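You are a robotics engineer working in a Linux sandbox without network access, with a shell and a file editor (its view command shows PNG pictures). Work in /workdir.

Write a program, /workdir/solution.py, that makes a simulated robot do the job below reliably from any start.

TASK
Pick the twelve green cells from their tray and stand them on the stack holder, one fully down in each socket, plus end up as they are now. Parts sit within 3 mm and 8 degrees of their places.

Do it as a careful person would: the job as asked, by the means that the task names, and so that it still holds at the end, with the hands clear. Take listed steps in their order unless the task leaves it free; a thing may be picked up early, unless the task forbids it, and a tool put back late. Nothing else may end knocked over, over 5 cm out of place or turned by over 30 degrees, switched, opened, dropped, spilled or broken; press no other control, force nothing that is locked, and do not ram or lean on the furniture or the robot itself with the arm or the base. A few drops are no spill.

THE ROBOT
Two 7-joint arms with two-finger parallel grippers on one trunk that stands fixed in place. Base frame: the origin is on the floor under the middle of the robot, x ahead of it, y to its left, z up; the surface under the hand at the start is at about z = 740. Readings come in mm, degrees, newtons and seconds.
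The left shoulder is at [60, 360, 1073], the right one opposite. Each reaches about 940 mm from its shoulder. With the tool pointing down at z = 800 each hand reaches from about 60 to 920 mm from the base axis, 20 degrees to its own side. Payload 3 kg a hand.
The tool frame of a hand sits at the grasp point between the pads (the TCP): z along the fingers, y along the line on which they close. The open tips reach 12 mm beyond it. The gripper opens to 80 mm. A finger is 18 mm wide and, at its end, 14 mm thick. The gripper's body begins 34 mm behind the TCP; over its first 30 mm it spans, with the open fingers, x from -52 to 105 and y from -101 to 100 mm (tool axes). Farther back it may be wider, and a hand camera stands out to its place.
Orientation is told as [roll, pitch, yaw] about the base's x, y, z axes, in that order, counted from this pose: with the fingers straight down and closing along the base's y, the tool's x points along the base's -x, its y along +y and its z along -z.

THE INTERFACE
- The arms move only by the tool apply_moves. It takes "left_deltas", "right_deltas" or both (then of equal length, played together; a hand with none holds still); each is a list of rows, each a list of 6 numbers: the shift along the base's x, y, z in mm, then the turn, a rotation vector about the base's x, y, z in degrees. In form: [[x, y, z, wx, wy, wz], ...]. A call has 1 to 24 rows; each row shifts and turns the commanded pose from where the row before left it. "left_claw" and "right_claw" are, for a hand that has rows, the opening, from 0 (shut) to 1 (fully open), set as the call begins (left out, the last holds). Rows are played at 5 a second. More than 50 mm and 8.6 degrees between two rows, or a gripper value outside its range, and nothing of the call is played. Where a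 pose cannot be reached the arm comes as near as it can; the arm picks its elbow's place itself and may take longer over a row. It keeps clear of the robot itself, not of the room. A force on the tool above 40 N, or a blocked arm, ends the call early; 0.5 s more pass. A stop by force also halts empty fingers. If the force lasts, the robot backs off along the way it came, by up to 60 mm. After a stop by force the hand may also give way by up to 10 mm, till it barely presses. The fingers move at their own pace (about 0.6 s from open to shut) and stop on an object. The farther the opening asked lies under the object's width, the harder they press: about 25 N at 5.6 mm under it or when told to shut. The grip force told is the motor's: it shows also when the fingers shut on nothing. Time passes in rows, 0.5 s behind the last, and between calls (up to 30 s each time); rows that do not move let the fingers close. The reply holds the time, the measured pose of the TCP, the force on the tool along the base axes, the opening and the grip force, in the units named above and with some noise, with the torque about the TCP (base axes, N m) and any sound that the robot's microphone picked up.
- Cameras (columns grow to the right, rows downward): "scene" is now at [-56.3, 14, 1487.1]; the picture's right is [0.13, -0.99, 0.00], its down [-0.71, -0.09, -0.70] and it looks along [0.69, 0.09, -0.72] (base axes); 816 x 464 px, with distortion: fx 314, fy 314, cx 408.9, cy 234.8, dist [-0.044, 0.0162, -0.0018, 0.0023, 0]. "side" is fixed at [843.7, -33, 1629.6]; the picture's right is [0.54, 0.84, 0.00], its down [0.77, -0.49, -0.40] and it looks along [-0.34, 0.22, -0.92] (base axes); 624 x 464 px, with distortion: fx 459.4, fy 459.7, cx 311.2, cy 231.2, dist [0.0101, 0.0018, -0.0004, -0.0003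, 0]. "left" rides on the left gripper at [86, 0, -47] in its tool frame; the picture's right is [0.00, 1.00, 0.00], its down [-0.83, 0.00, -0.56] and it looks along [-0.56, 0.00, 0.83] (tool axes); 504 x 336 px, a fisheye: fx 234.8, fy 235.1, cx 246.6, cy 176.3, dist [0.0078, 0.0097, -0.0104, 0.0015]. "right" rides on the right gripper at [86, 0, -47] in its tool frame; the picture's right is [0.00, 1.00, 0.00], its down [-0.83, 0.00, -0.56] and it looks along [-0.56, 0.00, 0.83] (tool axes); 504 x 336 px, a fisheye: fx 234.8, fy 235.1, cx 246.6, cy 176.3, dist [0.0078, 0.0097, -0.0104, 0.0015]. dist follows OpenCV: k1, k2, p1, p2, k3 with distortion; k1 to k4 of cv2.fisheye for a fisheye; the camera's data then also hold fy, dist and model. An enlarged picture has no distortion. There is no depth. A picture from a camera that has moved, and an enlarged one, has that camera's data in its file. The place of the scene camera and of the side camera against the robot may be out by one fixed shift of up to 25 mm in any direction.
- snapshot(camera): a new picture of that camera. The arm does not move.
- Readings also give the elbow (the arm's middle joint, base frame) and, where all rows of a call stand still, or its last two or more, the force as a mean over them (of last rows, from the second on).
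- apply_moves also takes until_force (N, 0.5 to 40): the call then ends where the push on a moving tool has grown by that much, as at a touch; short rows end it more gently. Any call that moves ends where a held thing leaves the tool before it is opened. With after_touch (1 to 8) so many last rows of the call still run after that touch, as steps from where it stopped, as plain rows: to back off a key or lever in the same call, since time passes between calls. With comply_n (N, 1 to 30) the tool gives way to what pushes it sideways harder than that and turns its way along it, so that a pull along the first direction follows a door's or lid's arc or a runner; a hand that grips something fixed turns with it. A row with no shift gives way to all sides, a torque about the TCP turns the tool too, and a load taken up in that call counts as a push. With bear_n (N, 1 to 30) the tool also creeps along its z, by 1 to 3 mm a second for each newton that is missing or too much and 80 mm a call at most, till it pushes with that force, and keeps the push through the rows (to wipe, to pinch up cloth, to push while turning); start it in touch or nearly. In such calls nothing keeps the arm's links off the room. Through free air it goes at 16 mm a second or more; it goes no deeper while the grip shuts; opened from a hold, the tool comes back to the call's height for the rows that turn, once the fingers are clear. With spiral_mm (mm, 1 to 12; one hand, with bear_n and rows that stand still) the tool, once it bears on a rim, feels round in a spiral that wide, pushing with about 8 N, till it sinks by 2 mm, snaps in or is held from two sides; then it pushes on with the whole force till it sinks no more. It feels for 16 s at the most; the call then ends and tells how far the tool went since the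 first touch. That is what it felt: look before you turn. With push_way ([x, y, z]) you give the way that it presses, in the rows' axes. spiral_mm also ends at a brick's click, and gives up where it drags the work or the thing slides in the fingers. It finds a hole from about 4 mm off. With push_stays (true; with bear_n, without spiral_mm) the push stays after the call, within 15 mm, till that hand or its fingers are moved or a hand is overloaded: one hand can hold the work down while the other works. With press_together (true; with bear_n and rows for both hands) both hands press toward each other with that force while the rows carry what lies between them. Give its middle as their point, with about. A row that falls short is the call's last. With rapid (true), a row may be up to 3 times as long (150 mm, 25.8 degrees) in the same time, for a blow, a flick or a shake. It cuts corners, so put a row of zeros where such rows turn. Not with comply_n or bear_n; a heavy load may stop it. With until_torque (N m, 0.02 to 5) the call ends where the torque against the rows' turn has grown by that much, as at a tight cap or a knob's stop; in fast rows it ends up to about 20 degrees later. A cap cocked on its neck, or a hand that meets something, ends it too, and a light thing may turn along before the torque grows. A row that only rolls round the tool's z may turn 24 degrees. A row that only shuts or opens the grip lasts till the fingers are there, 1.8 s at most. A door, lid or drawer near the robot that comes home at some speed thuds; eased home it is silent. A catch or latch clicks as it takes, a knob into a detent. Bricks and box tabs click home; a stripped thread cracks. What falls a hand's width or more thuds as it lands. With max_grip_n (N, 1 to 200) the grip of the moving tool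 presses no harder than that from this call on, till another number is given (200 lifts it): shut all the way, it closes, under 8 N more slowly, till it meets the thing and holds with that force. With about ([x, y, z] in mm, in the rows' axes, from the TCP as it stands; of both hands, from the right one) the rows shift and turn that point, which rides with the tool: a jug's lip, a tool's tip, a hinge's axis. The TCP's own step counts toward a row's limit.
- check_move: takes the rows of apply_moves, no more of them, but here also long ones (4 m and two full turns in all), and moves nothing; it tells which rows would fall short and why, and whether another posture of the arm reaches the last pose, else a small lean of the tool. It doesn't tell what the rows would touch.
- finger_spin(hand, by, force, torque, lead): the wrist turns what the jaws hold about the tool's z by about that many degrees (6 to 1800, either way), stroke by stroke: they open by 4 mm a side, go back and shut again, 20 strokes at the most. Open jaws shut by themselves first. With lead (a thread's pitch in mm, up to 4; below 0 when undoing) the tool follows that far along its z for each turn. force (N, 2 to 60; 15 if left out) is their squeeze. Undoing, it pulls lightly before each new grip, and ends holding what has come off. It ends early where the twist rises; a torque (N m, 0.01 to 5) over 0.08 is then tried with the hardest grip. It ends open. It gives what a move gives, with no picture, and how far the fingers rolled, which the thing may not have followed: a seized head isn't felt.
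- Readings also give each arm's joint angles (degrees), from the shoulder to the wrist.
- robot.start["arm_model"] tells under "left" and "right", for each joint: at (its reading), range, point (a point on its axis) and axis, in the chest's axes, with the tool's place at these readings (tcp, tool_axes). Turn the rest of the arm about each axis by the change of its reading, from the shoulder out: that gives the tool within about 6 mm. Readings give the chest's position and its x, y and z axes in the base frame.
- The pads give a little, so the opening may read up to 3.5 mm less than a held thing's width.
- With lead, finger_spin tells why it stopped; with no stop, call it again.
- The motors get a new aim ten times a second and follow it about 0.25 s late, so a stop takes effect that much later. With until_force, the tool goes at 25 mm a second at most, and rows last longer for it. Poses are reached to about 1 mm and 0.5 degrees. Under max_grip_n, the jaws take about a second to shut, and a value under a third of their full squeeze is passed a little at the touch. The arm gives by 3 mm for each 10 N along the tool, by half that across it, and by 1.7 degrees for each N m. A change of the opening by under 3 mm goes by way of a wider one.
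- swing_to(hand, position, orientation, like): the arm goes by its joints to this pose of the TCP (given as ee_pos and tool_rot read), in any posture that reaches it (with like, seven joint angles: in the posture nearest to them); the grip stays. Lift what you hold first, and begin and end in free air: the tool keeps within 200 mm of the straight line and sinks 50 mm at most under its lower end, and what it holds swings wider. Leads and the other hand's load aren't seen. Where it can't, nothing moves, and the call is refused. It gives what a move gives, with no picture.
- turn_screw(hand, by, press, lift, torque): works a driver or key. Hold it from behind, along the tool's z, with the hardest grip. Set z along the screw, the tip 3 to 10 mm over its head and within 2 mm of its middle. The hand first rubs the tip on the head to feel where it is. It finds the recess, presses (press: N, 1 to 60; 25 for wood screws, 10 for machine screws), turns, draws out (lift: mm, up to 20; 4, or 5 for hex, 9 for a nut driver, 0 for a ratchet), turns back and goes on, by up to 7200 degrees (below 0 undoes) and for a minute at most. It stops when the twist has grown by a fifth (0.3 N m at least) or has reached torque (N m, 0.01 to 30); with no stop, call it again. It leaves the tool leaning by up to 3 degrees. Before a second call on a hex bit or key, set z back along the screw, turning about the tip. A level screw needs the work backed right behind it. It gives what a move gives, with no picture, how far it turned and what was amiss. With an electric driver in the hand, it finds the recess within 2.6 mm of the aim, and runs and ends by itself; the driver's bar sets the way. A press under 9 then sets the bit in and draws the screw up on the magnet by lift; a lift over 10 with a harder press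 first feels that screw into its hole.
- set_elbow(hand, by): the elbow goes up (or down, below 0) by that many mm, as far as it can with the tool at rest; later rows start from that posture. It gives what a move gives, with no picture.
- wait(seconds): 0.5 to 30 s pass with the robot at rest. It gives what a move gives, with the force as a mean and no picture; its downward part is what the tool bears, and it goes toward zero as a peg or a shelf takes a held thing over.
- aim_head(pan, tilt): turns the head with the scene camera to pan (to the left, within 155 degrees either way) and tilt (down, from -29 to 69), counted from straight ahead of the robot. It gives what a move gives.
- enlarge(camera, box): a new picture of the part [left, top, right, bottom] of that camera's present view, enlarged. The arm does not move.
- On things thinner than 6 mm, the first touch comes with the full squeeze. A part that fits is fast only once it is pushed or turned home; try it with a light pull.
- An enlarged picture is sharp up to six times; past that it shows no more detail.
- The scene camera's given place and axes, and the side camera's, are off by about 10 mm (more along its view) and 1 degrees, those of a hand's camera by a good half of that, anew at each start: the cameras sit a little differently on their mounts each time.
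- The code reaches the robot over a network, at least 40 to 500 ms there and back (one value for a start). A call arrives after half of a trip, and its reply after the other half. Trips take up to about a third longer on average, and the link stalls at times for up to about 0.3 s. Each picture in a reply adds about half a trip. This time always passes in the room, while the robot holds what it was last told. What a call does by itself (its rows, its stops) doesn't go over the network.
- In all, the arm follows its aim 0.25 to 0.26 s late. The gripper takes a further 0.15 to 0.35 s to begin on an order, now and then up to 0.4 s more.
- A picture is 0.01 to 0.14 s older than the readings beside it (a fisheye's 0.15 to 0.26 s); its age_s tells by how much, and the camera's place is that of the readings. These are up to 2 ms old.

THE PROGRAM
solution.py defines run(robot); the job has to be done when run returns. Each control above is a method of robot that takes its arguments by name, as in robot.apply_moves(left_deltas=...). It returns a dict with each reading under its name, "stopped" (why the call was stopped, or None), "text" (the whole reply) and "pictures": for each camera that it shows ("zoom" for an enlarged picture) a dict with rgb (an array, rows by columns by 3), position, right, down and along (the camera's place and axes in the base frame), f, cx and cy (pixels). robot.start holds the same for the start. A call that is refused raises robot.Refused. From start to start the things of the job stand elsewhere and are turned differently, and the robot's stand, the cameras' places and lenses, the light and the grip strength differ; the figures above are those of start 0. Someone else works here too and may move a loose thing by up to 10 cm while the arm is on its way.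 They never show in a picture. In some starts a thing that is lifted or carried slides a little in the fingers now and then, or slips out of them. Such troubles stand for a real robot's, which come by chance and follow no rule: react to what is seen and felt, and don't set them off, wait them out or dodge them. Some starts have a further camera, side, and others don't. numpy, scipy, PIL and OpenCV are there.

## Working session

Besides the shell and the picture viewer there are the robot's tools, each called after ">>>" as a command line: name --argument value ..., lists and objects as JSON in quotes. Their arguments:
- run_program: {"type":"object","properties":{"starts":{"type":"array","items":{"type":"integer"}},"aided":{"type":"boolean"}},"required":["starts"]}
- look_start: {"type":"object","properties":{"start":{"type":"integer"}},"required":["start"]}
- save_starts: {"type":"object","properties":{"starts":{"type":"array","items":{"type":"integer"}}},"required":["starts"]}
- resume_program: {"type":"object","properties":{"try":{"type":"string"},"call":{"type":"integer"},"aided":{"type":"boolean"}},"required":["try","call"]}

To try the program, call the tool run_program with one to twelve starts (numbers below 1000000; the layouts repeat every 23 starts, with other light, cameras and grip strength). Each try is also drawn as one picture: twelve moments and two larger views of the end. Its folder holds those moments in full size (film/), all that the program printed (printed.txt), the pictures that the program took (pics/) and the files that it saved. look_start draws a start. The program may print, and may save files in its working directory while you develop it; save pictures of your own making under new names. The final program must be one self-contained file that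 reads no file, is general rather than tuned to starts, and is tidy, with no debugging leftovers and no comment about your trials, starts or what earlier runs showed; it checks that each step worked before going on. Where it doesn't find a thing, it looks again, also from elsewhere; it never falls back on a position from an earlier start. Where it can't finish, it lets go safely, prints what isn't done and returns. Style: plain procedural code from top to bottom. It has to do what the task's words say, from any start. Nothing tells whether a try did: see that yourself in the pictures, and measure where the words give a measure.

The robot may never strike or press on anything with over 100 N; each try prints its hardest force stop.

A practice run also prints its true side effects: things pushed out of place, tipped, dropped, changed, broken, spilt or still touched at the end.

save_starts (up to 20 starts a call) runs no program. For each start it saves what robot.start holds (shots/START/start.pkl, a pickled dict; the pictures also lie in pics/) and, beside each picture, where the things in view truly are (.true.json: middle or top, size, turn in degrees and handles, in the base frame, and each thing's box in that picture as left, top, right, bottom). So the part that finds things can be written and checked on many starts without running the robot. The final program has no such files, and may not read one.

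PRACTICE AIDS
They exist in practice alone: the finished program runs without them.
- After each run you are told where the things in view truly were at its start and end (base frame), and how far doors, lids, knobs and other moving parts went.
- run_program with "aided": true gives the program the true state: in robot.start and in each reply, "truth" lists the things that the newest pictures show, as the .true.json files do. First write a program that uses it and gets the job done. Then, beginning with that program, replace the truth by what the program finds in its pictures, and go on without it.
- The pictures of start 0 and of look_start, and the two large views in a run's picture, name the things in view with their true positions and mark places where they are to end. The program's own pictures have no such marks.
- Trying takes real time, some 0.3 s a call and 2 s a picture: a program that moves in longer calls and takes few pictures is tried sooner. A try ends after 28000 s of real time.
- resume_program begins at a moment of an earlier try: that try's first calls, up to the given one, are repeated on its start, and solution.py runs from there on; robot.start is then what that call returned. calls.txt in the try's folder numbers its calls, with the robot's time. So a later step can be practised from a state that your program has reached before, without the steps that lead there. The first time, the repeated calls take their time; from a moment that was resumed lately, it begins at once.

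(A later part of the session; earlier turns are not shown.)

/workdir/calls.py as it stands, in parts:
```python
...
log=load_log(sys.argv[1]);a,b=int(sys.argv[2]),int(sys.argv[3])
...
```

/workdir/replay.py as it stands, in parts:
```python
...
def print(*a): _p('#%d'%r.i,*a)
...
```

```bash
cd /workdir && cat src/g_move.py src/h_look.py
```

```text
# ---------------------------------------------------------------- moving

def measured_pose(job, hand):
    pose = np.r_[job.state[hand + "_ee_pos"], job.state[hand + "_tool_rot"]]
    pose[5] += 360 * round((job.aim[hand][5] - pose[5]) / 360)
    return pose


def shifted(pose, shift):
    return np.r_[pose[:3] + shift, pose[3:]]


def at_height(pose, z):
    return np.r_[pose[:2], z, pose[3:]]


def backed_off(pose, distance):
    return shifted(pose, -distance * tool_axes(pose[3:])[:, 2])


def rows_between(start, goal, step, turn=8.0):
    change = goal - start
    count = int(max(np.linalg.norm(change[:3]) / step, abs(change[3:]).sum() / turn)) + 1
    way = np.linspace(start, goal, count + 1)
    turns = Rotation.from_euler("xyz", way[:, 3:], degrees=True)
    return np.c_[np.diff(way[:, :3], axis=0), (turns[1:] * turns[:-1].inv()).as_rotvec(degrees=True)]


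def play(job, hand, rows, goal=None, opening=None, **options):
    """Play rows that lead to goal, if that is known. Tells whether they ran to their end."""
    if opening is not None:
        options[hand + "_claw"] = opening / FULL_OPENING
    for first in range(0, len(rows), 24):
        options[hand + "_deltas"] = rows[first:first + 24].tolist()
        job.state = job.robot.apply_moves(**options)
        if job.state["stopped"]:
            break
    if goal is not None and not job.state["stopped"]:
        job.aim[hand] = goal
        if abs(measured_pose(job, hand) - goal).max() < 6:
            return True
    job.aim[hand] = measured_pose(job, hand)
    return goal is None and not job.state["stopped"]


def move(job, hand, *way, opening=None):
    """Go through free air along straight lines and come to rest."""
    rows = []
    for start, goal in zip([job.aim[hand], *way], way):
        rows += [rows_between(start, goal, 40.0), np.zeros((1, 6))]
    return play(job, hand, np.vstack(rows + [np.zeros((1, 6))]), way[-1], opening)


def feel(job, hand, *way, slow=False, force=4.0):
    """Go along straight lines, the last of them slowly if asked, and stop at a touch."""
    steps = [45.0] * (len(way) - 1) + [1.5 if slow else 45.0]
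    rows = [rows_between(*leg) for leg in zip([job.aim[hand], *way], way, steps)]
    return play(job, hand, np.vstack(rows + [np.zeros((1, 6))]), way[-1], until_force=force)


def correct(job, hand, tolerance):
    """Take up what the joints' friction has left of the last move."""
    goal = job.aim[hand]
    for _ in range(2):
        if np.linalg.norm((measured_pose(job, hand) - goal)[:3]) > tolerance:
            job.aim[hand] = measured_pose(job, hand)
            feel(job, hand, goal)


def set_opening(job, hand, opening):
    """Open or shut the fingers at rest, and tell how wide they then stand."""
    play(job, hand, np.zeros((4, 6)), job.aim[hand], opening)
    return job.state[hand + "_width"]


def is_holding(job, hand):
    return job.state[hand + "_width"] > 12 and job.state[hand + "_finger_force"] > 3


def route(job, hand, goal):
    """The way to a pose: up clear of the cells first, and drawn in to turn if it is far out."""
    def drawn_in(pose):
        arm = (pose[:3] - shoulder(job, hand)) * [1, 1, 0]
        return shifted(pose, unit(arm) * np.clip(np.linalg.norm(arm), 480, 740) - arm)

    here, way = job.aim[hand], []
    if here[2] < job.table + 125:
        here = at_height(here, job.table + CARRY_HEIGHT)
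        way.append(here)
    if not all(in_reach(job, hand, pose) for pose in np.linspace(here, goal, 12)[1:-1]):
        way += [drawn_in(here), drawn_in(goal)]
    return way + [goal]


def use_hand(job, hand):
    """Get the other hand out of this one's way."""
    if job.active != hand:
        park(job, other_hand(hand))
        job.active = hand


def travel(job, hand, goal, opening=None):
    use_hand(job, hand)
    return move(job, hand, *route(job, hand, goal), opening=opening)


def park(job, hand):
    move(job, hand, *route(job, hand, np.array([400, 540 * SIDE[hand], job.table + 260, 0, 0, 0])))


def other_hand(hand):
    return "left" if hand == "right" else "right"


# ---------------------------------------------------------------- reach and room

def shoulder(job, hand):
    return job.state["chest position"] + np.array([60.0, 360.0 * SIDE[hand], 0.0])


def outward_yaw(job, hand, point):
    """The yaw at which the hand's camera is on the side of the shoulder."""
    return bearing(point[:3] - shoulder(job, hand))


def in_reach(job, hand, pose, spare=0.0):
    """A quick test of the arm's length and of the wrist's range."""
    arm = pose[:3] - shoulder(job, hand)
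    fingers = tool_axes(pose[3:])[:, 2]
    aside = np.cross(fingers, unit(np.cross(UP, arm)))
    wrist = np.linalg.norm(arm - WRIST_BACK * fingers - WRIST_ASIDE * unit(aside))
    twist = (bearing(arm) - pose[5]) * SIDE[hand]
    return WRIST_REACH[0] + spare < wrist < WRIST_REACH[1] - spare and -105 < twist < 197


def can_follow(job, hand, goal, *further):
    """Ask the robot whether the arm gets to goal, and on from there along straight lines."""
    way = route(job, hand, goal) + list(further)
    rows = [rows_between(start, end, 300.0, 45.0) for start, end in zip([job.aim[hand], *way], way)]
    reply = job.robot.check_move(**{hand + "_deltas": np.vstack(rows)[:24].tolist()})
    return "every row is in reach" in reply["text"]


def box_face(x, y, z, step):
    """Points that fill a box, given by its spans."""
    spans = [np.linspace(low, high, int((high - low) / step) + 2 if high > low else 1)
             for low, high in (x, y, z)]
    return np.stack(np.meshgrid(*spans), -1).reshape(-1, 3)


def hand_points(opening):
    """Points on those faces of the open hand and wrist that come near things, in the tool's axes."""
    finger = np.vstack([box_face((-9, 9), (0, 14 + flare), (z, z), 7) + [0, opening / 2, 0]
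                        for z, flare in ((TIP, 0), (0, 0), (-12, 4), (-23, 16))])
    return np.vstack([finger, finger * [1, -1, 1],
                      box_face((-32, 32), (-101, 101), (-34, -34), 12),
                      box_face((-52, 105), (-28, 28), (-34, -34), 12),
                      box_face((-52, -52), (-28, 28), (-100, -46), 14),
                      box_face((-32, -32), (-101, 101), (-100, -46), 14),
                      box_face((-52, -52), (-60, 60), (-300, -114), 16)])


def distance_to_cells(points, cells):
    """For each cell, how near these points come to it."""
    tops = np.array([cell.top for cell in cells]).reshape(-1, 1, 3)
    axes = np.array([cell.axis for cell in cells]).reshape(-1, 1, 3)
    along = np.sum((points - tops) * axes, -1)
    across = np.linalg.norm(points - tops - along[..., None] * axes, axis=-1) - CELL_RADIUS
    beyond = abs(along + CELL_LENGTH / 2) - CELL_LENGTH / 2
    return np.hypot(np.maximum(across, 0), np.maximum(beyond, 0)).min(1, initial=99)


def free_radius(job, points):
    """How far around these places the table has been seen bare; below zero where it is not."""
    index = (points[..., :2] - job.floor[0, 0, :2]) / FLOOR_STEP
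    return map_coordinates(job.free, np.moveaxis(index, -1, 0), order=1, cval=-99)


def room_for_hand(job, pose, opening, things_height, taken=None):
    """How near the hand comes to other cells, and to things so high where the table isn't bare."""
    points = pose[:3] + hand_points(opening) @ tool_axes(pose[3:]).T
    points = points[points[:, 2] < job.table + TALL_THINGS + 15]
    heights = points[:, 2] - job.table
    others = [cell for cell in job.cells + seated_cells(job) if cell is not taken]
    to_things = np.maximum(heights - things_height, free_radius(job, points)).min(initial=99)
    return distance_to_cells(points, others).min(initial=99), to_things if heights.min(initial=99) > 0 else -99


# ---------------------------------------------------------------- looking about

def view_from(job, hand, picture):
    pose = measured_pose(job, hand)
    return place_camera(make_view(picture, pose[:3], pose[3:]), job.mount[hand])


def snapshot(job, hand):
    return view_from(job, hand, job.robot.snapshot(camera=hand)["pictures"][hand])


def close_up(job, hand, points):
    """An enlarged view of these points of the room."""
    lens, pose = job.lens[hand], measured_pose(job, hand)
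    lens.tcp, lens.axes = pose[:3], tool_axes(pose[3:])
    pixels = project(place_camera(lens, job.mount[hand]), points)
    size = np.array(lens.light.shape[::-1])
    half = np.clip(np.ptp(pixels, axis=0).max() / 2, 42, 125)
    middle = np.clip((pixels.min(0) + pixels.max(0)) / 2, half, size - half)
    box = np.r_[middle - half, middle + half].astype(int).tolist()
    return view_from(job, hand, job.robot.enlarge(camera=hand, box=box)["pictures"]["zoom"])


def around_cell(cell, margin):
    ring = circle_ways(cell.axis, 16) * (CELL_RADIUS + margin)
    return np.vstack([cell.top + cell.axis * margin + ring,
                      cell.top - cell.axis * (CELL_LENGTH + margin) + ring])


def looking_pose(job, hand, target, yaw, pitch, distance, slant):
    """The pose whose camera has target at this distance, slant degrees off the fingers' way."""
    sight = np.array([-np.sin(np.radians(slant)), 0, np.cos(np.radians(slant))])
    return np.r_[target[:3] - tool_axes([0, pitch, yaw]) @ (job.mount[hand][0] + distance * sight),
                 0, pitch, yaw]


def poses_round(job, hand, target):
    """Poses in reach that show a place from different sides."""
    outward, own = outward_yaw(job, hand, target), -SIDE[hand]
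    poses = [looking_pose(job, hand, target, outward + own * turn, *rest) for turn, *rest in (
        (-70, 0, 240, 25), (0, 22, 165, 30), (0, 0, 175, 42), (90, 0, 170, 25), (170, 22, 190, 35),
        (-30, -12, 290, 42), (0, -20, 300, 38), (30, -12, 290, 42), (-70, 20, 200, 25), (180, 0, 200, 35))]
    return [pose for pose in poses if in_reach(job, hand, pose, 5)]


def survey_poses(job):
    """Hands and poses that see the table: first the work area, then more of it and other sides."""
    near, far = (460,), (460, 645, 830)
    for height, yaw, y, xs in ((300, 0, -520, near), (230, 0, -180, far), (230, 0, 180, far), (300, 0, 420, near),
                               (200, 80, 260, far), (200, 80, 0, far), (200, 80, -260, far),
                               (300, 0, -520, far), (300, 0, 520, far), (200, -80, 100, far), (200, -80, -100, far)):
        hand = "left" if y > 0 else "right"
        for x in xs:
            pose = np.array([x, y, job.table + height, 0, 0, -SIDE[hand] * yaw])
            while not in_reach(job, hand, pose, 5) and pose[0] > x - 100:
                pose[0] -= 10
            if in_reach(job, hand, pose):
                yield hand, pose


def find_holder(job):
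    """Look for the holder in the first pictures, and then all over the table."""
    def first_views():
        yield from job.lens.values()
        for hand, pose in survey_poses(job):
            travel(job, hand, pose)
            yield snapshot(job, hand)

    for view in first_views():
        score, holder = match_holder(view, view.eye - 150 * view.axes[:, 0], 360, 2.0,
                                     job.table + HOLDER_HEIGHT, np.arange(0, 360, 10))
        if score > 0.68:
            job.holder = holder
            job.inserter = min(SIDE, key=lambda hand: gap(holder, shoulder(job, hand)))
            if calibrate(job, job.inserter, False):
                job.table = job.holder[2] - HOLDER_HEIGHT
                return True
    return False


def calibrate(job, hand, holder_known):
    """Learn the camera's true mount, and the holder's pose, from views of the empty sockets."""
    views = []
    for pose in poses_round(job, hand, job.holder)[:3 if holder_known else 5]:
        travel(job, hand, pose, opening=OPEN_TO_TAKE)
        view = close_up(job, hand, job.holder[:3] + 62 * circle_ways(UP, 8))
        score, view.holder = match_holder(view, job.holder, 90, 1.0, job.holder[2],
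                                          job.holder[3] + np.arange(-6, 7, 3))
        if score > 0.45:
            views.append(view)
    if len(views) < (1 if holder_known else 3):
        return False
    guess = job.holder if holder_known else views[0].holder
    mount, holder, agreeing = fit_mount(views, job.mount[hand], guess, holder_known)
    print("calibrated", hand, len(views), mount[0].round(2), holder.round(2), round(agreeing, 2))  # DEV
    if agreeing > 0.4:
        job.mount[hand], job.holder = mount, holder
    return agreeing > 0.4


def seated_tops(job):
    return socket_places(job.holder) + (CELL_LENGTH - SOCKET_DEPTH) * UP


def seated_cells(job):
    return [make_cell(top) for top in seated_tops(job)[job.seated]]


def look(job, hand, held=None):
    """Take a picture and bring the loose cells and the bare table up to date from it."""
    view = snapshot(job, hand)
    known = seated_cells(job) + ([] if held is None else [cell_in_room(job, hand, held)])
    hidden = outline_mask(view, known, 3.0)
    found = [cell for cell in find_standing(view, job.table + CELL_LENGTH)
             if sample(view, hidden, cell.top[None]) < 0.5]
    unclear = [cell for cell in job.cells
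               if not in_clear_view(view, cell.top, 45) or sample(view, hidden, cell.top[None]) > 0.5]
    found += [cell for cell in find_lying(view, job.table, known + found + list(filter(is_standing, unclear)))
              if all(gap(middle_of(cell), place) > 15 for place in job.lookalikes)]
    kept = []
    for cell in job.cells:
        same = [new for new in found if gap(middle_of(new), middle_of(cell)) < 16]
        if same:
            same[0].tries = cell.tries
        elif any(cell is other for other in unclear):
            kept.append(cell)
    job.cells = kept + found
    job.floor[..., 2] = job.table
    covered = outline_mask(view, known + job.cells, 4.0)
    seen = in_clear_view(view, job.floor) & (sample(view, covered, job.floor) < 0.5)
    job.bare[seen] = sample(view, view.bare, job.floor[seen]) > 0.5
    for cell in found:
        line = cell.top - np.outer(np.linspace(0, CELL_LENGTH, 9), cell.axis)
        job.bare[gap(job.floor[:, :, None], line).min(2) < CELL_RADIUS + 9] = 1
    bare = cv2.medianBlur(job.bare, 3)
    job.free = (distance_transform_edt(bare) - distance_transform_edt(1 - bare)) * FLOOR_STEP
    return view


def check_sockets(job):
    """See which sockets hold a cell that is fully down."""
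    hand, tops = job.inserter, seated_tops(job)
    travel(job, hand, looking_pose(job, hand, tops.mean(0), filling_yaw(job), 0, 150, 36))
    view = close_up(job, hand, tops.mean(0) + 58 * circle_ways(UP, 8))
    rings = find_rings(view, tops.mean(0), 60, 0.5)
    job.seated = np.array([any(gap(ring, top) < 3.5 for ring in rings) for top in tops])
    job.cells = [cell for cell in job.cells if all(gap(cell.top, top) > 6 for top in tops[job.seated])]
```

```bash
cd /workdir && cat src/j_take.py src/k_put.py
```

```text
# ---------------------------------------------------------------- taking a cell

def cell_in_room(job, hand, held):
    """Where a cell is that is given in the tool's axes."""
    pose = measured_pose(job, hand)
    axes = tool_axes(pose[3:])
    return make_cell(pose[:3] + axes @ held.top, axes @ held.axis)


def cell_in_hand(job, hand, cell):
    pose = measured_pose(job, hand)
    axes = tool_axes(pose[3:])
    return make_cell((cell.top - pose[:3]) @ axes, cell.axis @ axes)


def filling_yaw(job):
    """The yaw that puts the camera over the rows that are filled first."""
    return (job.holder[3] + 180) % 360 - 180


def grip_pose(cell, yaw, pitch, depth, beyond):
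    """The pose that has the cell's axis, depth below its top, so far beyond the TCP."""
    place = cell.top - depth * cell.axis - beyond * tool_axes([0, pitch, yaw])[:, 2]
    return np.r_[place, 0, pitch, yaw]


def is_direct(job, cell):
    """Whether the inserting hand can take this cell from straight above."""
    pose = grip_pose(cell, outward_yaw(job, job.inserter, cell.top), 0, TOP_GRIP, TIP)
    return is_standing(cell) and in_reach(job, job.inserter, pose, 12)


def hand_for(job, cell):
    if is_direct(job, cell):
        return job.inserter
    return min(SIDE, key=lambda hand: gap(cell.top, shoulder(job, hand)))


def gap_to_lying(job, point):
    """How far a place is from the nearest lying cell that is still being tried."""
    return min((gap(point, middle_of(cell)) for cell in job.cells if not is_standing(cell)), default=1e3)


def grip_options(job, hand, cell):
    """Ways to take a cell: cost, pose, opening and what to do with the cell next."""
    outward, own = outward_yaw(job, hand, cell.top), -SIDE[hand]
    yaws = outward + own * np.arange(-100, 190, 10.0)
    if is_direct(job, cell) and gap_to_lying(job, cell.top) > ELBOW_ROOM:
        for yaw in yaws:
            pose = grip_pose(cell, yaw, 0, TOP_GRIP, TIP)
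            yield abs(yaw - filling_yaw(job)) / 30, pose, OPEN_TO_TAKE, "insert"
    elif is_standing(cell):
        for yaw in yaws:
            yield abs(yaw - outward) / 30, grip_pose(cell, yaw, 0, 20, TIP), OPEN_TO_TAKE, "stand"
        for turn in range(140, 200, 10):
            for lean, beyond in ((10, 0), (20, 0), (28, 0), (35, 0), (35, 6), (42, 0), (42, 6)):
                pose = grip_pose(cell, outward + own * turn, lean, 11, beyond)
                yield 4 + lean / 4 + beyond + abs(turn - 180) / 20, pose, OPEN_TO_TAKE, "stand"
    else:
        for quarter in range(-5, 6):
            yaw = bearing(cell.axis) + 90 * quarter
            if quarter % 4 == 2 and cell.axis[2] > -0.05:
                yield 0, grip_pose(cell, yaw, -17, 13, 7.4), OPEN_TO_TAKE, "stand"
            for pitch, beyond in ((0, 5), (15, 7), (30, 8.5), (40, 10)):
                for offset in (0, -1, 1):
                    cost = 20 + pitch / 5 + 2 * abs(offset)
                    if quarter % 2 == 0:
                        pose = grip_pose(cell, yaw, pitch, CELL_LENGTH / 2 + 18 * offset, beyond)
                        yield cost, pose, OPEN_TO_TAKE - 6, "lay"
                    elif abs(cell.axis[2]) < 0.15:
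                        pose = grip_pose(cell, yaw, pitch, CELL_LENGTH / 2, beyond)
                        yield cost + 10, shifted(pose, 4 * offset * heading(yaw)), FULL_OPENING - 1, "lay"


def choose_grip(job, hand, cell):
    """The best grip that the arm reaches, that spares other cells and has not failed; or None."""
    ranked = []
    for cost, pose, opening, use in grip_options(job, hand, cell):
        if in_reach(job, hand, pose):
            to_cells, to_things = room_for_hand(job, pose, opening, LOW_THINGS, cell)
            if to_cells > 2.5 and to_things > -25:
                cost += (10 * (not in_reach(job, hand, pose, 8)) - min(to_cells, to_things, 15)
                         + 40 * (to_things < 2.5) + 30 * sum(abs(pose - old).max() < 3 for old in job.missed))
                ranked.append(SimpleNamespace(cost=cost, pose=pose, opening=opening, use=use))
    for grip in sorted(ranked, key=lambda grip: grip.cost)[:8]:
        use_hand(job, hand)
        if can_follow(job, hand, hover_pose(job, grip.pose), grip.pose):
            return grip
    return None


def hover_pose(job, pose):
    drop = -tool_axes(pose[3:])[2, 2]
    return backed_off(pose, (job.table + CARRY_HEIGHT - 15 - pose[2]) / drop)


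def nearest_cell(job, point, within):
    near = [cell for cell in job.cells if gap(middle_of(cell), point) < within]
    return min(near, key=lambda cell: gap(middle_of(cell), point), default=None)


def forget(job, cell):
    job.cells = [other for other in job.cells if other is not cell]


def study(job, hand, cell):
    """Find out from close views how a cell that does not plainly stand lies or leans.

    Gives the cell, or None if it is none, and the views."""
    place, views = np.r_[middle_of(cell)[:2], job.table + 45], []
    for pose in poses_round(job, hand, place)[:3]:
        travel(job, hand, pose, opening=OPEN_TO_TAKE)
        look(job, hand)
        views.append(close_up(job, hand, np.vstack([place + 55 * circle_ways(UP, 8) + z * UP for z in (-45, 20)])))
    known = seated_cells(job) + list(filter(is_standing, job.cells))
    seen = find_any_cell(views, known, place, job.table) if len(views) > 1 else None
    middle = place if seen is None else middle_of(seen)
    job.cells = [other for other in job.cells if is_standing(other) or gap(middle_of(other), middle) > 30]
    if seen is None:
        job.lookalikes.append(place)
    else:
        seen.tries = cell.tries
        job.cells.append(seen)
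    return seen, views


def look_again(job, hand, cell):
    """Bring a cell's pose up to date from near by. Gives it, or None, and the views of it."""
    if is_standing(cell):
        grip = choose_grip(job, hand, cell)
        if grip is None:
            print("no grip", hand, cell.top.round(), cell.axis.round(1))  # DEV
            return None, []
        travel(job, hand, hover_pose(job, grip.pose), opening=grip.opening)
        view = look(job, hand)
        cell = nearest_cell(job, middle_of(cell), 40)
        if cell is None or is_standing(cell):
            return cell, [view]
    return study(job, hand, cell)


def take(job, hand, cell):
    """Grip a cell. Gives it in the tool's axes and the grip's use, or None."""
    cell, views = look_again(job, hand, cell)
    grip = None if cell is None or hand_for(job, cell) != hand else choose_grip(job, hand, cell)
    if grip is None:
        print("not taken", hand, cell and (cell.top.round(), cell.axis.round(1)))  # DEV
        return None
    travel(job, hand, hover_pose(job, grip.pose), opening=grip.opening)
    if not feel(job, hand, backed_off(grip.pose, 28)):
        job.missed.append(grip.pose)
        return None
    view = close_up(job, hand, around_cell(cell, 8))
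    sight = (views[0].eye - cell.top) / (views[0].eye[2] - cell.top[2])
    guesses = [make_cell(cell.top + rise * sight, cell.axis) for rise in (0, 4, 8)]
    seen, share = best_fit(views + [view], guesses, np.diag([0.05] * 3 + [50] * 3))
    print("take", hand, grip.use, cell.top.round(1), "fit", (seen.top - cell.top).round(1), round(share, 2), grip.pose[3:].round(), round(green_on_ring(view, seen), 1))  # DEV
    if share < 0.5 or grip.use != "lay" and green_on_ring(view, seen) > 0.5:
        job.missed.append(grip.pose)
        return None
    pose = shifted(grip.pose, seen.top - cell.top)
    if feel(job, hand, backed_off(pose, 22), pose):
        correct(job, hand, 1.3)
        set_opening(job, hand, 0)
    if not is_holding(job, hand):
        print("  missed", (measured_pose(job, hand) - pose).round(1), job.state["stopped"])  # DEV
        job.missed.append(grip.pose)
        set_opening(job, hand, grip.opening)
        feel(job, hand, backed_off(job.aim[hand], 30))
        return None
    forget(job, cell)
    held = cell_in_hand(job, hand, seen)
    if abs(held.axis[1]) > 0.7:
        return make_cell(held.top - middle_of(held) * [0, 1, 0], held.axis), grip.use
    return make_cell(held.top * [1, 0, 1], unit(held.axis * [1, 0, 1])), grip.use


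def measure_held(job, hand, held):
    """See how the cell sits in the fingers now, as it may have slid; None if it is gone."""
    if not is_holding(job, hand):
        return None
    guess = cell_in_room(job, hand, held)
    view = close_up(job, hand, around_cell(guess, 10))
    guesses = [make_cell(guess.top - slide * UP,
                         Rotation.from_rotvec(tilt * view.axes[:, 1], degrees=True).apply(guess.axis))
               for tilt in (0, -6, 6, -12, 12) for slide in (0, 3, 6, 9, -3)]
    seen, share = best_fit([view], guesses, np.diag([0.05] * 6))
    new = cell_in_hand(job, hand, seen)
    print("held", held.top.round(1), "change", (new.top - held.top).round(1), np.degrees(new.axis - held.axis).round(1), round(share, 2))  # DEV
    return new if share > 0.55 else held


# ---------------------------------------------------------------- putting a cell down

def pose_for(held, middle, axis, angles):
    """The pose, turned about as angles, that brings the held cell's middle and axis there."""
    axes = tool_axes(angles)
    hinge = np.cross(axes @ held.axis, axis)
    turn = hinge * np.arccos(np.clip(axes @ held.axis @ axis, -1, 1)) / (np.linalg.norm(hinge) + 1e-9)
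    axes = Rotation.from_rotvec(turn).as_matrix() @ axes
    new = Rotation.from_matrix(axes @ TOOL_DOWN).as_euler("xyz", degrees=True)
    new[2] += 360 * round((angles[2] - new[2]) / 360)
    return np.r_[middle - axes @ middle_of(held), new]


def tips_height(pose):
    """Height of the lowest corner of the fingertips round a cell."""
    return (pose[:3] + box_face((-9, 9), (-23, 23), (TIP, TIP), 50) @ tool_axes(pose[3:]).T)[:, 2].min()


def spot_options(job, hand, held, use):
    """Poses that stand or lay the held cell on bare table, the best first, with the cell's axis."""
    here = job.aim[hand]
    spots = job.floor[::4, ::4].reshape(-1, 3)
    room = free_radius(job, spots)
    for cell in job.cells:
        needed = CELL_RADIUS if is_standing(cell) else ELBOW_ROOM - 20
        room = np.minimum(room, gap(spots, middle_of(cell)) - needed)
    distance = gap(spots, shoulder(job, job.inserter if use == "stand" else hand))
    costs = (gap(spots, here) / 25 + gap(spots, job.holder) / 50 + 30 * (distance > 760)
             - np.minimum(room, 50 if use == "stand" else ELBOW_ROOM))
    twist = here[5] - outward_yaw(job, hand, here)
    lean = np.degrees(np.arctan2(held.axis[0], -held.axis[2]))
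    if use == "lay":
        turns = sorted(-SIDE[hand] * np.arange(-90, 190, 45), key=lambda turn: abs(turn - twist))
    else:
        turns = (0, -30, 30, -60, 60, -85, 85) if lean > 45 else (twist,)
    for index in np.argsort(costs):
        if room[index] < 30 or distance[index] < 350:
            continue
        spot, outward = spots[index], outward_yaw(job, hand, spots[index])
        for turn in turns:
            if use == "stand":
                yield pose_for(held, spot + CELL_LENGTH / 2 * UP, UP, [0, lean, outward + turn]), UP
                continue
            angles = [0, here[4], outward + turn]
            axis = unit(tool_axes(angles) @ held.axis * [1, 1, 0])
            if axis @ heading(outward) < -0.3:
                yield pose_for(held, spot + CELL_RADIUS * UP, axis, angles), axis


def over_spot(job, hand, pose):
    """The pose high over a spot from which the hand, tilted as it is now, sees that spot."""
    return np.r_[pose[:2], job.table + CARRY_HEIGHT, job.aim[hand][3:5], pose[5]]


def choose_spot(job, hand, held, use, opening):
    """The best pose to put the held cell down, if it can be with the whole hand over bare table."""
    for things_height in (TALL_THINGS, LOW_THINGS):
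        roomy = ((pose, axis) for pose, axis in spot_options(job, hand, held, use)
                 if in_reach(job, hand, pose, 25) and min(room_for_hand(job, pose, opening, things_height)) > 12)
        for pose, axis in islice(roomy, 15):
            over = over_spot(job, hand, pose)
            if can_follow(job, hand, over, at_height(pose, over[2]), pose):
                print("  spot", things_height)  # DEV
                return pose, axis
    return None


def let_go(job, hand, opening):
    set_opening(job, hand, opening)
    away = backed_off(job.aim[hand], 24)
    move(job, hand, away, at_height(away, max(away[2], job.table + CARRY_HEIGHT)))


def put_on_table(job, hand, held, use):
    """Stand or lay the held cell on a free spot. Tells whether that worked."""
    opening = min(job.state[hand + "_width"] + 16, FULL_OPENING)
    for _ in range(5):
        spot = choose_spot(job, hand, held, use, opening) if is_holding(job, hand) else None
        if spot is None:
            return False
        pose, axis = spot
        middle = pose[:3] + tool_axes(pose[3:]) @ middle_of(held)
        if not travel(job, hand, over_spot(job, hand, pose)):
            continue
        look(job, hand, held)
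        if (min(room_for_hand(job, pose, opening, LOW_THINGS)) < 8 or free_radius(job, middle[None]) < 20
                or nearest_cell(job, middle, 34) is not None):
            print("  spot not free", middle.round())  # DEV
            continue
        above = at_height(pose, job.table + CARRY_HEIGHT)
        if abs(above - job.aim[hand]).max() > 1:
            move(job, hand, above)
        held = measure_held(job, hand, held)
        if held is None:
            return False
        pose = pose_for(held, middle, axis, pose[3:])
        move(job, hand, at_height(pose, above[2]))
        feel(job, hand, shifted(pose, 6 * UP), shifted(pose, -8 * UP), slow=True, force=3.0)
        print("put", use, middle.round(1), pose[3:].round(), "off by", (measured_pose(job, hand) - pose)[:3].round(1))  # DEV
        if is_holding(job, hand) and measured_pose(job, hand)[2] < pose[2] + 7:
            job.cells.append(make_cell(middle + CELL_LENGTH / 2 * axis, axis))
            let_go(job, hand, opening)
            return True
        job.bare[gap(job.floor, middle) < 20] = 0
        job.free = np.minimum(job.free, gap(job.floor, middle) - 20)
    return False


def put_down_anyhow(job, hand):
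    """Lower the held cell where the hand is, until it touches, and let go."""
    if is_holding(job, hand):
        feel(job, hand, at_height(job.aim[hand], job.table + TIP), force=3.0)
        let_go(job, hand, min(job.state[hand + "_width"] + 12, FULL_OPENING))


def circling(radius):
    """Rows that swing out to a small circle, go round it and come back."""
    count = int(6 * radius) + 2
    way = np.vstack([np.zeros(3), radius * heading(np.linspace(0, 360, count)), np.zeros(3)])
    return np.c_[np.diff(way, axis=0), np.zeros((count + 1, 3))]


def feel_into_socket(job, hand, held, pose, deepest):
    """From just over the rim, work the cell down to the deepest pose. Tells whether it is in."""
    def is_in():
        return measured_pose(job, hand)[2] < (pose[2] + deepest[2]) / 2

    feel(job, hand, deepest, slow=True, force=3.0)
    tried = "straight"  # DEV
    for radius in (1.5, 2.5):
        if is_holding(job, hand) and not is_in():
            play(job, hand, circling(radius), bear_n=2)
            tried = radius  # DEV
    if is_holding(job, hand) and not is_in():
        play(job, hand, np.zeros((3, 6)), bear_n=3, spiral_mm=4)
        tried = "spiral"  # DEV
    print("  socket", tried, (measured_pose(job, hand) - pose).round(1), "deepest", round(deepest[2] - pose[2], 1), is_in())  # DEV
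    return is_holding(job, hand) and is_in()


def insert(job, hand, held):
    """Put the held cell into the next free socket and let it go. Tells whether that worked."""
    mouths = socket_places(job.holder)
    mouth = mouths[np.flatnonzero(~job.seated)[0]]
    away = sum((unit(mouth - other) for other in mouths[job.seated] if gap(mouth, other) < 24), np.zeros(3))
    away = 3.5 * away / max(np.linalg.norm(away), 0.9)
    middle, angles = mouth + CELL_LENGTH / 2 * UP, np.array([0, 0, filling_yaw(job)])
    sticking_out = CELL_LENGTH - SOCKET_DEPTH
    for _ in range(3):
        pose = pose_for(held, middle, UP, angles)
        travel(job, hand, at_height(shifted(pose, away), job.table + CARRY_HEIGHT))
        held = measure_held(job, hand, held)
        if held is None:
            return False
        pose = pose_for(held, middle, UP, angles)
        depth = min(tips_height(pose) - mouth[2] - sticking_out - 1.0, SOCKET_DEPTH - 2)
        if depth < 2.5:
            break
        if not feel(job, hand, shifted(pose, away + (sticking_out + 8) * UP),
                    shifted(pose, away + 25 * UP), shifted(pose, 3 * UP)):
            continue
        correct(job, hand, 0.6)
        if feel_into_socket(job, hand, held, pose, shifted(pose, -depth * UP)):
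            if measured_pose(job, hand)[2] < pose[2] - depth - 0.5:
                move(job, hand, at_height(job.aim[hand], pose[2] - depth))
            set_opening(job, hand, OPEN_TO_LEAVE)
            return True
        if not is_holding(job, hand):
            return False
    put_on_table(job, hand, held, "stand")
    return False
```

```bash
cd /workdir && cat src/m_run.py; cat devwrap.py; cat e7.py; cat rep.py rep2.py sub.py
```

```text
# ---------------------------------------------------------------- the job

def new_job(robot):
    start = robot.start
    floor = level_grid((600, 0), 700, FLOOR_STEP, TABLE_GUESS)[60:220]
    job = SimpleNamespace(
        robot=robot, state=start, aim={}, lens={}, mount={}, active=None, inserter=None,
        table=TABLE_GUESS, holder=None, seated=np.zeros(len(SOCKETS), bool), cells=[],
        lookalikes=[], missed=[],
        floor=floor, bare=np.zeros(floor.shape[:2], np.uint8), free=np.zeros(floor.shape[:2]))
    for hand in SIDE:
        picture = start["pictures"][hand]
        job.aim[hand] = np.r_[start[hand + "_ee_pos"], start[hand + "_tool_rot"]]
        to_tool = tool_axes(job.aim[hand][3:]).T
        job.mount[hand] = (to_tool @ (picture["position"] - job.aim[hand][:3]),
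                           to_tool @ np.transpose([picture[way] for way in ("right", "down", "along")]))
        job.lens[hand] = view_from(job, hand, picture)
    return job


def next_cell(job):
    """Lying cells come first, then what stands in their way, then the present hand's cells."""
    return min((cell for cell in job.cells if cell.tries < 4), default=None, key=lambda cell: (
        cell.tries, min(gap_to_lying(job, middle_of(cell)), ELBOW_ROOM),
        hand_for(job, cell) != job.active, not is_direct(job, cell), gap(cell.top, job.holder)))


def count_missing(job):
    return np.sum(~job.seated) - len(job.cells)


def search(job, poses):
    """Look from these poses until all cells are accounted for."""
    for hand, pose in poses:
        if count_missing(job) <= 0 and next_cell(job) is not None:
            return
        travel(job, hand, pose, opening=OPEN_TO_TAKE)
        look(job, hand)


def handle(job, cell):
    """Bring one cell a step nearer to its socket. Tells whether that worked."""
    cell.tries += 1
    hand = hand_for(job, cell)
    taken = take(job, hand, cell)
    if taken is None:
        return False
    held, use = taken
    before = job.seated.sum()
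    done = insert(job, hand, held) if use == "insert" else put_on_table(job, hand, held, use)
    if not done:
        print("  not done", job.state["stopped"], job.state[hand + "_width"], job.aim[hand].round())  # DEV
        put_down_anyhow(job, hand)
        for place in (job.aim[hand], cell.top):
            poses = poses_round(job, hand, np.r_[place[:2], job.table + 60])
            search(job, [(hand, pose) for pose in poses[:1]])
    if use == "insert":
        check_sockets(job)
        print("seated", job.seated.sum(), "t", job.state["time_s"])  # DEV
    return done and (use != "insert" or job.seated.sum() > before)


def run(robot):
    job = new_job(robot)
    if not find_holder(job):
        print("Not done: the stack holder was not found.")
        return
    calibrate(job, other_hand(job.inserter), True)
    for hand, pose in islice(survey_poses(job), 8):
        travel(job, hand, pose, opening=OPEN_TO_TAKE)
        look(job, hand)
    print("cells", len(job.cells), "lying", sum(not is_standing(c) for c in job.cells), "t", job.state["time_s"])  # DEV
    given_up = 0
    for _ in range(90):
        if job.seated.all():
            break
        if count_missing(job) > given_up or next_cell(job) is None:
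            print("search", count_missing(job))  # DEV
            job.lookalikes = []
            search(job, survey_poses(job))
            given_up = max(count_missing(job), 0)
        if next_cell(job) is None:
            break
        if handle(job, next_cell(job)):
            for cell in job.cells:
                cell.tries = 0
    park(job, job.active)
    print("Done." if job.seated.all() else f"Not done: {np.sum(~job.seated)} sockets are empty.")


# ===== development only =====
import pickle, traceback, time as _time
np.set_printoptions(suppress=True, linewidth=200)
class _Log:
    def __init__(s, robot):
        s._r = robot; s.start = robot.start; s.Refused = robot.Refused; s.log = [("start", {}, s._strip(robot.start))]
    def _strip(s, o):
        o = dict(o)
        if o.get("pictures"):
            o["pictures"] = {k: {**p, "rgb": cv2.imencode(".png", np.asarray(p["rgb"]), [cv2.IMWRITE_PNG_COMPRESSION, 1])[1]} for k, p in o["pictures"].items()}
        return o
    def __getattr__(s, name):
        f = getattr(s._r, name)
        def call(**kw):
            o = f(**kw); s.log.append((name, kw, s._strip(o)))
            if o.get("stopped") and "as much as was asked" not in o["stopped"]: print("   [call %d %s stopped: %s]" % (len(s.log) - 1, name, o["stopped"][:150]))
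            if "sound" in o.get("text", "") or "microphone" in o.get("text", ""): print("   [call %d %s]" % (len(s.log) - 1, [l for l in o["text"].split("\n") if "sound" in l or "microphone" in l]))
            return o
        return call
_run = run
_jobs = []
_new_job = new_job
def new_job(robot):
    _jobs.append(_new_job(robot)); return _jobs[-1]
def run(robot):
    import builtins, io
    r = _Log(robot); out = open("dev.txt", "w"); t0 = _time.time()
    global print
    print = lambda *a: (builtins.print("#%d" % (len(r.log) - 1), *a, file=out), out.flush())
    try:
        (globals().get("experiment") or _run)(r)
    except Exception:
        print(traceback.format_exc()); builtins.print(traceback.format_exc())
    finally:
        pickle.dump((_jobs[-1].mount, _jobs[-1].holder, _jobs[-1].bare), open("job.pkl", "wb"))
        pickle.dump(r.log, open("log.pkl", "wb"))
        builtins.print("calls", len(r.log), "real s", round(_time.time() - t0), "cpu", round(_time.process_time()))


_insert = insert
_drops = []
def insert(job, hand, held):
    rng = np.random.default_rng(int(abs(job.robot.start["right_ee_pos"][0]) * 10) + len(_drops))
    if len(_drops) >= 4 or job.seated.sum() < (0, 1, 3, 6)[len(_drops)]:
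        return _insert(job, hand, held)
    _drops.append(1)
    here = job.aim[hand]
    f = rng.uniform(0, 0.75)
    place = here[:2] + f * (job.holder[:2] - here[:2])
    pose = np.r_[place, job.table + CARRY_HEIGHT, rng.uniform(-15, 15), rng.uniform(-15, 15), here[5]]
    travel(job, hand, pose)
    set_opening(job, hand, 40); set_opening(job, hand, 0)
    print("DROPPED at", pose.round())
    move(job, hand, np.r_[pose[:3], 0, 0, pose[5]])
    return False
"""short report of runs: python3 rep.py 012 [all]"""
import sys,glob,re,pickle,numpy as np
for d in sorted(glob.glob('/workdir/runs/%s_*'%sys.argv[1]),key=lambda d:int(d.split('start')[1])):
    L=open(d+'/dev.txt').read().split('\n');out=[];k={}
    for l in L:
        w=l.split()
        if len(w)<2: continue
        if w[1]=='socket':
            k[w[2]]=k.get(w[2],0)+1
            if w[-1]=='True' and w[2]!='spiral': continue
        if w[1]=='calibrated' and float(w[-1])>.85: continue
        if w[1]=='seated':
            k['t']=w[-1];k['n']=k.get('n',0)+1
            if int(w[2])==k['n']:continue
            k['n']=int(w[2])
        n=[float(x) for x in re.findall(r'-?\d+\.\d*',l)]
        if w[1]=='take' and n[6]>.65 and max(map(abs,n[3:6]))<2.5 and w[3]!='lay' and n[8]>=0: continue
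        if w[1]=='held' and n[-1]>.7 and max(map(abs,n[3:9]))<2.4: continue
        if w[1]=='put' and abs(n[-1])<2 and w[2]=='stand' and n[4]<50: k['put']=k.get('put',0)+1;continue
        if w[1]=='cells' and w[2]=='12' and w[4]=='0':continue
        if w[1]=='polarity' and abs(n[0]-n[1])>.2:continue
        out.append(re.sub(r'\s+',' ',l).replace('the commanded pose is now the measured one','').replace('stopped in row','row')[:150])
    print('==',d.split('/')[-1],k);print('\n'.join(out[:int(sys.argv[2]) if len(sys.argv)>2 else 16]))
"""drop-recovery report: python3 rep2.py rundir [from] [maxlines]"""
import sys,re
a=int(sys.argv[2]) if len(sys.argv)>2 else 0;out=[]
for l in open(sys.argv[1]+'/dev.txt'):
    w=l.split()
    if len(w)<2 or not w[0][1:].isdigit() or int(w[0][1:])<a: continue
    n=[float(x) for x in re.findall(r'-?\d+\.\d*',l)]
    if w[1] in('calibrated','seated','spot') and w[2]!='32.0' and w[2]!='not': continue
    if w[1]=='socket' and w[-1]=='True':continue
    if w[1]=='take' and n[6]>.65 and max(map(abs,n[3:6]))<2.5 and w[3]!='lay' and n[8]>=0: continue
    if w[1]=='held' and n[-1]>.7 and max(map(abs,n[3:9]))<2.4: continue
    if w[1]=='put' and abs(n[-1])<2 and w[2]=='stand' and n[4]<50: continue
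    if w[1]=='not' and w[2]=='done' and w[3]=='None' and float(w[4])<1: continue
    l=re.sub(r'\s+',' ',l).replace('array','').replace(', dtype=float32','').replace('the commanded pose is now the measured one','').replace('stopped in row','row').replace('the force on the tool changed by as much as was asked','touch')
    l=l.replace('[ ','[').replace('. ',' ').replace('.]',']').replace(' ]',']')
    if w[1]=='study': l=l.split('[([')[0]+'pol %.1f/%.1f'%(sum(n[7:7+(len(n)-7)//2]),sum(n[7+(len(n)-7)//2:]))
    out.append(l[:120])
print('\n'.join(out[:int(sys.argv[3]) if len(sys.argv)>3 else 40]))
def sub(f,a,b):
    f='/workdir/src/'+f;s=open(f).read(); assert s.count(a)==1,(f,s.count(a),a); open(f,'w').write(s.replace(a,b))
def between(f,a,b,new):
    f='/workdir/src/'+f;s=open(f).read(); i=s.index(a); j=s.index(b,i) if b else len(s); open(f,'w').write(s[:i]+new+s[j:])
```

```bash
cd /workdir && cat load.py calls.py; ls runs | tail -22; grep -l Traceback runs/01[1-4]*/dev.txt; python3 - <<'E'
import pickle,glob,numpy as np
for d in sorted(glob.glob('runs/014_*')):
    L=pickle.load(open(d+'/log.pkl','rb'))
    for h in('left','right'):
        J=np.array([o[h+'_joint angles'] for n,k,o in L if h+'_joint angles' in o]);I=[i for i,(n,k,o) in enumerate(L) if h+'_joint angles' in o]
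        dj=abs(J[:,2]-J[0,2]);print(d[-10:],h,J[0,2],'max',dj.max().round(),'last',J[-1].round(),'first>85',I[np.argmax(dj>85)],'n>85',(dj>85).sum(),len(J))
E
```

```text
import glob,pickle,json,numpy as np
np.set_printoptions(suppress=True,precision=2,linewidth=170)
exec(''.join(open(f).read() for f in sorted(glob.glob('/workdir/src/[a-y]_*.py'))))
def start_view(st,h):
    c=st['pictures'][h];v=make_view(c,st[h+'_ee_pos'],st[h+'_tool_rot'])
    m=(v.axes.T@(c['position']-v.tcp),v.axes.T@np.array([c['right'],c['down'],c['along']]).T)
    return place_camera(v,m),m
def truth(s):
    th={}
    for f in glob.glob(f'/workdir/shots/{s}/pics/*.true.json'):
        for t in json.load(open(f))['things']: th[(t['name'],tuple(t['centre']))]=t
    return list(th.values())
def overlay(rgb,v,cells,col=(255,0,0),k=1):
    im=cv2.resize(np.ascontiguousarray(rgb),None,fx=k,fy=k,interpolation=cv2.INTER_CUBIC) if k!=1 else rgb.copy()
    for c in cells:
        for u in project(v,outline_of(v,c)[0]):
            if abs(u).max()<3000: cv2.circle(im,tuple(((u+.5)*k-.5).round().astype(int).tolist()),1,col,-1)
    return im
import re,os
def load_log(d):
    log=pickle.load(open(d+'/log.pkl','rb'))
    for n,k,o in log:
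        for p in (o.get('pictures') or {}).values(): p['png']=p.pop('rgb')
    return log
def pic(p):
    return {**p,'rgb':cv2.imdecode(p['png'],cv2.IMREAD_COLOR)}
class Replay:
    "feeds the logged replies to the program"
    class Refused(Exception):pass
    def __init__(s,log): s.log=log;s.i=0;s.start=s.dec(log[0][2])
    def dec(s,o):
        o=dict(o)
        if o.get('pictures'):o['pictures']={k:pic(p) for k,p in o['pictures'].items()}
        return o
    def __getattr__(s,name):
        def f(**kw):
            s.i+=1
            if s.i>=len(s.log) or s.log[s.i][0]!=name: raise StopIteration((s.i,name))
            return s.dec(s.log[s.i][2])
        return f
def run_setup(d):
    "mounts and holder of a run"
    f=d+'/job.pkl'
    if os.path.exists(f): return pickle.load(open(f,'rb'))[:2]
def views_of(d,kinds=('snapshot',),log=None):
    log=log or load_log(d);mount,H=run_setup(d);st=log[0][2]
    for i,(n,k,o) in enumerate(log):
        if 'left_ee_pos' in o: st=o
        if n in kinds:
            h=k['camera'];p=pic(list(o['pictures'].values())[0])
            v=place_camera(make_view(p,st[h+'_ee_pos'],st[h+'_tool_rot']),mount[h]);v.rgb=p['rgb'];v.i=i;v.truth=o.get('truth');v.width=st[h+'_width'];v.H=H
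            yield v
def crop(v,P,r=30,k=3,img=None):
    u=project(v,np.asarray(P,float)).round().astype(int);img=v.rgb if img is None else img
    im=np.pad(img,((r,r),(r,r),(0,0)))[max(u[1],0):max(u[1],0)+2*r,max(u[0],0):max(u[0],0)+2*r]
    im=cv2.resize(im,None,fx=k,fy=k,interpolation=cv2.INTER_CUBIC);cv2.circle(im,(r*k+1,r*k+1),2,(255,0,0),-1);return im
def entries(runs,kind='snapshot',only=None):
    for r in runs:
        for e in pickle.load(open('/workdir/sets/%s.pkl'%r,'rb')):
            if e['n']==kind and (only is None or only(e)): yield e
def view_of(e):
    p=pic(e['p']);v=place_camera(make_view(p,e['pos'],e['rot']),e['mount']);v.rgb=p['rgb'];v.e=e
    return v
def true_cells(e):
    out=[]
    for t in e['truth']:
        c=np.array(t['centre'])
        if t['tilt']<5: out.append(make_cell(c+[0,0,32.7]))
        elif t['tilt']>175: out.append(make_cell(c-[0,0,32.5],-UP))
        else: out.append(make_cell(c+32.5*heading(t['yaw']+90),heading(t['yaw']+90)))
    return out
def occluded(v,c,cells):
    "top hidden by another cell"
    o=[k for k in cells if k is not c and np.linalg.norm(k.top-v.eye)<np.linalg.norm(c.top-v.eye) and k.top[2]>c.top[2]+8]
    return bool(o) and sample(v,outline_mask(v,o,2),c.top+9*circle_ways(UP,8),0).max()>.5
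exec(open('load.py').read())
import sys
log=load_log(sys.argv[1]);a,b=int(sys.argv[2]),int(sys.argv[3])
for i,(n,k,o) in list(enumerate(log))[a:b]:
    h='left' if 'left_deltas' in k else 'right'
    if n=='apply_moves':
        r=np.array(k[h+'_deltas']);print(i,h[0],'%.1f'%o['time_s'],len(r),r.sum(0)[:3].round(1),{x:y for x,y in k.items() if 'deltas' not in x},'->',o[h+'_ee_pos'],o[h+'_tool_rot'],'F',o[h+'_wrist_force'],'w',o[h+'_width'],(o['stopped'] or '')[:90])
    elif n=='check_move': print(i,'check',h[0],np.array(k[h+'_deltas']).sum(0).round(),o['text'][:int(sys.argv[4]) if len(sys.argv)>4 else 110].replace('\n',' '))
    else: print(i,n,k)
011_start7
012_start1
012_start10
012_start15
012_start16
012_start2
012_start20
012_start3
012_start4
012_start5
012_start6
012_start8
012_start9
013_start5
014_start11
014_start12
014_start13
014_start14
014_start16
014_start17
014_start18
014_start9
runs/011_start2/dev.txt
14_start11 left 6.8 max 44.0 last [-23. -23.  -5. 154.  -2.  49. -26.] first>85 0 n>85 0 484
14_start11 right -0.5 max 164.0 last [-89. -44.  60. 151.  42.  63. -61.] first>85 145 n>85 395 484
14_start12 left 0.0 max 64.0 last [ 16. -32. -45. 153. -28.  54.  -7.] first>85 0 n>85 0 413
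14_start12 right 5.3 max 131.0 last [-97. -55.  66. 150.  52.  71. -68.] first>85 229 n>85 223 413
14_start13 left 5.2 max 70.0 last [-50. -25.  23. 154.  12.  50. -38.] first>85 0 n>85 0 430
14_start13 right 4.3 max 160.0 last [-93. -47.  63. 150.  46.  65. -64.] first>85 466 n>85 143 430
14_start14 left 5.3 max 69.0 last [-55. -26.  28. 153.  15.  50. -40.] first>85 0 n>85 0 361
14_start14 right 4.2 max 160.0 last [-94. -51.  64. 151.  48.  67. -65.] first>85 193 n>85 240 361
14_start16 left 6.2 max 49.0 last [  7. -27. -35. 153. -20.  51. -13.] first>85 0 n>85 0 437
14_start16 right 4.8 max 159.0 last [-105.  -70.   69.  148.   62.   84.  -75.] first>85 98 n>85 286 437
14_start17 left -0.1 max 142.0 last [-90. -48.  61. 152.  46.  64. -63.] first>85 139 n>85 48 468
14_start17 right 4.9 max 151.0 last [-83. -39.  55. 152.  37.  59. -56.] first>85 406 n>85 229 468
14_start18 left -0.2 max 147.0 last [-82. -38.  54. 152.  36.  58. -56.] first>85 408 n>85 34 434
14_start18 right 4.4 max 122.0 last [-94. -49.  64. 150.  48.  67. -65.] first>85 334 n>85 205 434
014_start9 left 5.6 max 50.0 last [ 11. -28. -39. 153. -22.  52. -10.] first>85 0 n>85 0 1114
014_start9 right 8.0 max 54.0 last [-29. -22.   2. 153.   1.  50. -28.] first>85 0 n>85 0 1114
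```

```bash
cd /workdir && python3 - <<'E'
import pickle,glob,numpy as np
np.set_printoptions(suppress=True,linewidth=170)
d='runs/014_start11'
L=pickle.load(open(d+'/log.pkl','rb'));h='right';last=None
for i,(n,k,o) in enumerate(L[:330]):
    if h+'_joint angles' in o:
        J=np.array(o[h+'_joint angles'])
        if last is None or abs(J[2]-last[2])>22: print(i,np.round(o[h+'_ee_pos']),np.round(o[h+'_tool_rot']),J.round(),np.round(o[h+'_elbow']));last=J
print(L[0][2]['arm_model']['right'] if 'arm_model' in L[0][2] else L[0][2].keys())
E
grep -A8 Traceback runs/011_start2/dev.txt | tail -5; head -5 runs/014_start11/calls.txt | cut -c1-200
```

```text
0 [ 528. -441. 1086.] [0. 0. 0.] [ -9. -13.  -0. 131.  -0.  62. -10.] [  68. -361. 1398.]
8 [ 687. -258.  876.] [ 0.  0. 98.] [-20.  34.  32. 107. -24.  46. -74.] [ 292. -400. 1294.]
23 [ 459. -178.  969.] [-0. -0.  0.] [-31. -17.  57. 146.  20.  46.  10.] [  53. -275. 1388.]
145 [ 478. -333.  890.] [ -0. -17. -47.] [-71. -20.  86. 159.  18.  16.  46.] [ 105. -237. 1373.]
146 [ 497. -356.  782.] [ -0. -17. -47.] [-134.  -27.  147.  152.   24.   -3.   39.] [ 234. -247. 1324.]
152 [ 521. -366.  905.] [  0. -17. -85.] [-89. -32.  97. 144.  25.  36.  72.] [ 141. -186. 1335.]
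154 [ 522. -366.  906.] [ -0.  73. -86.] [-154.  -38.  126.  123.   74.  111.   19.] [ 301. -315. 1290.]
161 [ 562. -246.  890.] [-0. -0.  3.] [-89. -57.  98. 129.  67.  64. -33.] [ 138.  -89. 1233.]
255 [ 560. -496.  753.] [ -0.  -0. -61.] [-131.  -60.  120.  124.   78.   50.   -2.] [ 308. -182. 1196.]
266 [ 555. -486.  957.] [ -0.   0. -86.] [-111.  -51.   90.  129.   57.   67.   32.] [ 227. -160. 1273.]
269 [ 599. -515.  873.] [ -0.  22. -16.] [-144.  -52.  117.  103.   42.   80.  -27.] [ 321. -259. 1239.]
291 [ 554. -488.  958.] [  0.  -0. -86.] [-111.  -48.   90.  129.   55.   65.   34.] [ 220. -169. 1286.]
294 [ 598. -517.  874.] [ -0.  22. -16.] [-145.  -50.  119.  104.   40.   79.  -27.] [ 319. -263. 1247.]
316 [ 555. -487.  958.] [  0.   0. -86.] [-111.  -45.   91.  130.   53.   63.   35.] [ 216. -179. 1298.]
319 [ 599. -514.  873.] [  0.  22. -16.] [-146.  -48.  121.  104.   38.   77.  -26.] [ 319. -270. 1252.]
{'at': [-9.28, -13.16, -0.49, 131.05, -0.13, 62.11, -9.72], 'range': [[-164.0, 164.0], [-99.0, 99.0], [-164.0, 164.0], [6.0, 174.0], [-164.0, 164.0], [-33.0, 179.0], [-209.0, 119.0]], 'point': [[60.0, -360.0, 0.0], [60.0, -360.0, 0.0], [-11.0, -348.4, 307.7], [68.2, -362.0, 326.5], [440.7, -425.9, 219.7], [440.7, -425.9, 219.7], [527.5, -440.7, 112.7]], 'axis': [[0.0, 0.0, 1.0], [0.1613, 0.9869, 0.0], [-0.2246, 0.0367, 0.9738], [0.1695, 0.9855, 0.0019], [0.8712, -0.1489, -0.4679], [0.1684, 0.9857, -0.0001], [-0.0001, -0.0001, -1.0]], 'slides': [False, False, False, False, False, False, False], 'tcp': [527.5, -440.7, 12.7], 'tool_axes': [[-1.0, -0.0005, 0.0001], [-0.0005, 1.0, -0.0001], [-0.0001, -0.0001, -1.0]]}
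  File "solution.py", line 1081, in run
    handle(job, next_cell(job))
    ~~~~~~^^^^^^^^^^^^^^^^^^^^^
  File "solution.py", line 1059, in handle
    raise RuntimeError("found no place to put a cell down")
1 4.3 s apply_moves
2 7.2 s apply_moves
3 7.5 s enlarge
4 11.4 s apply_moves
5 11.7 s enlarge
```

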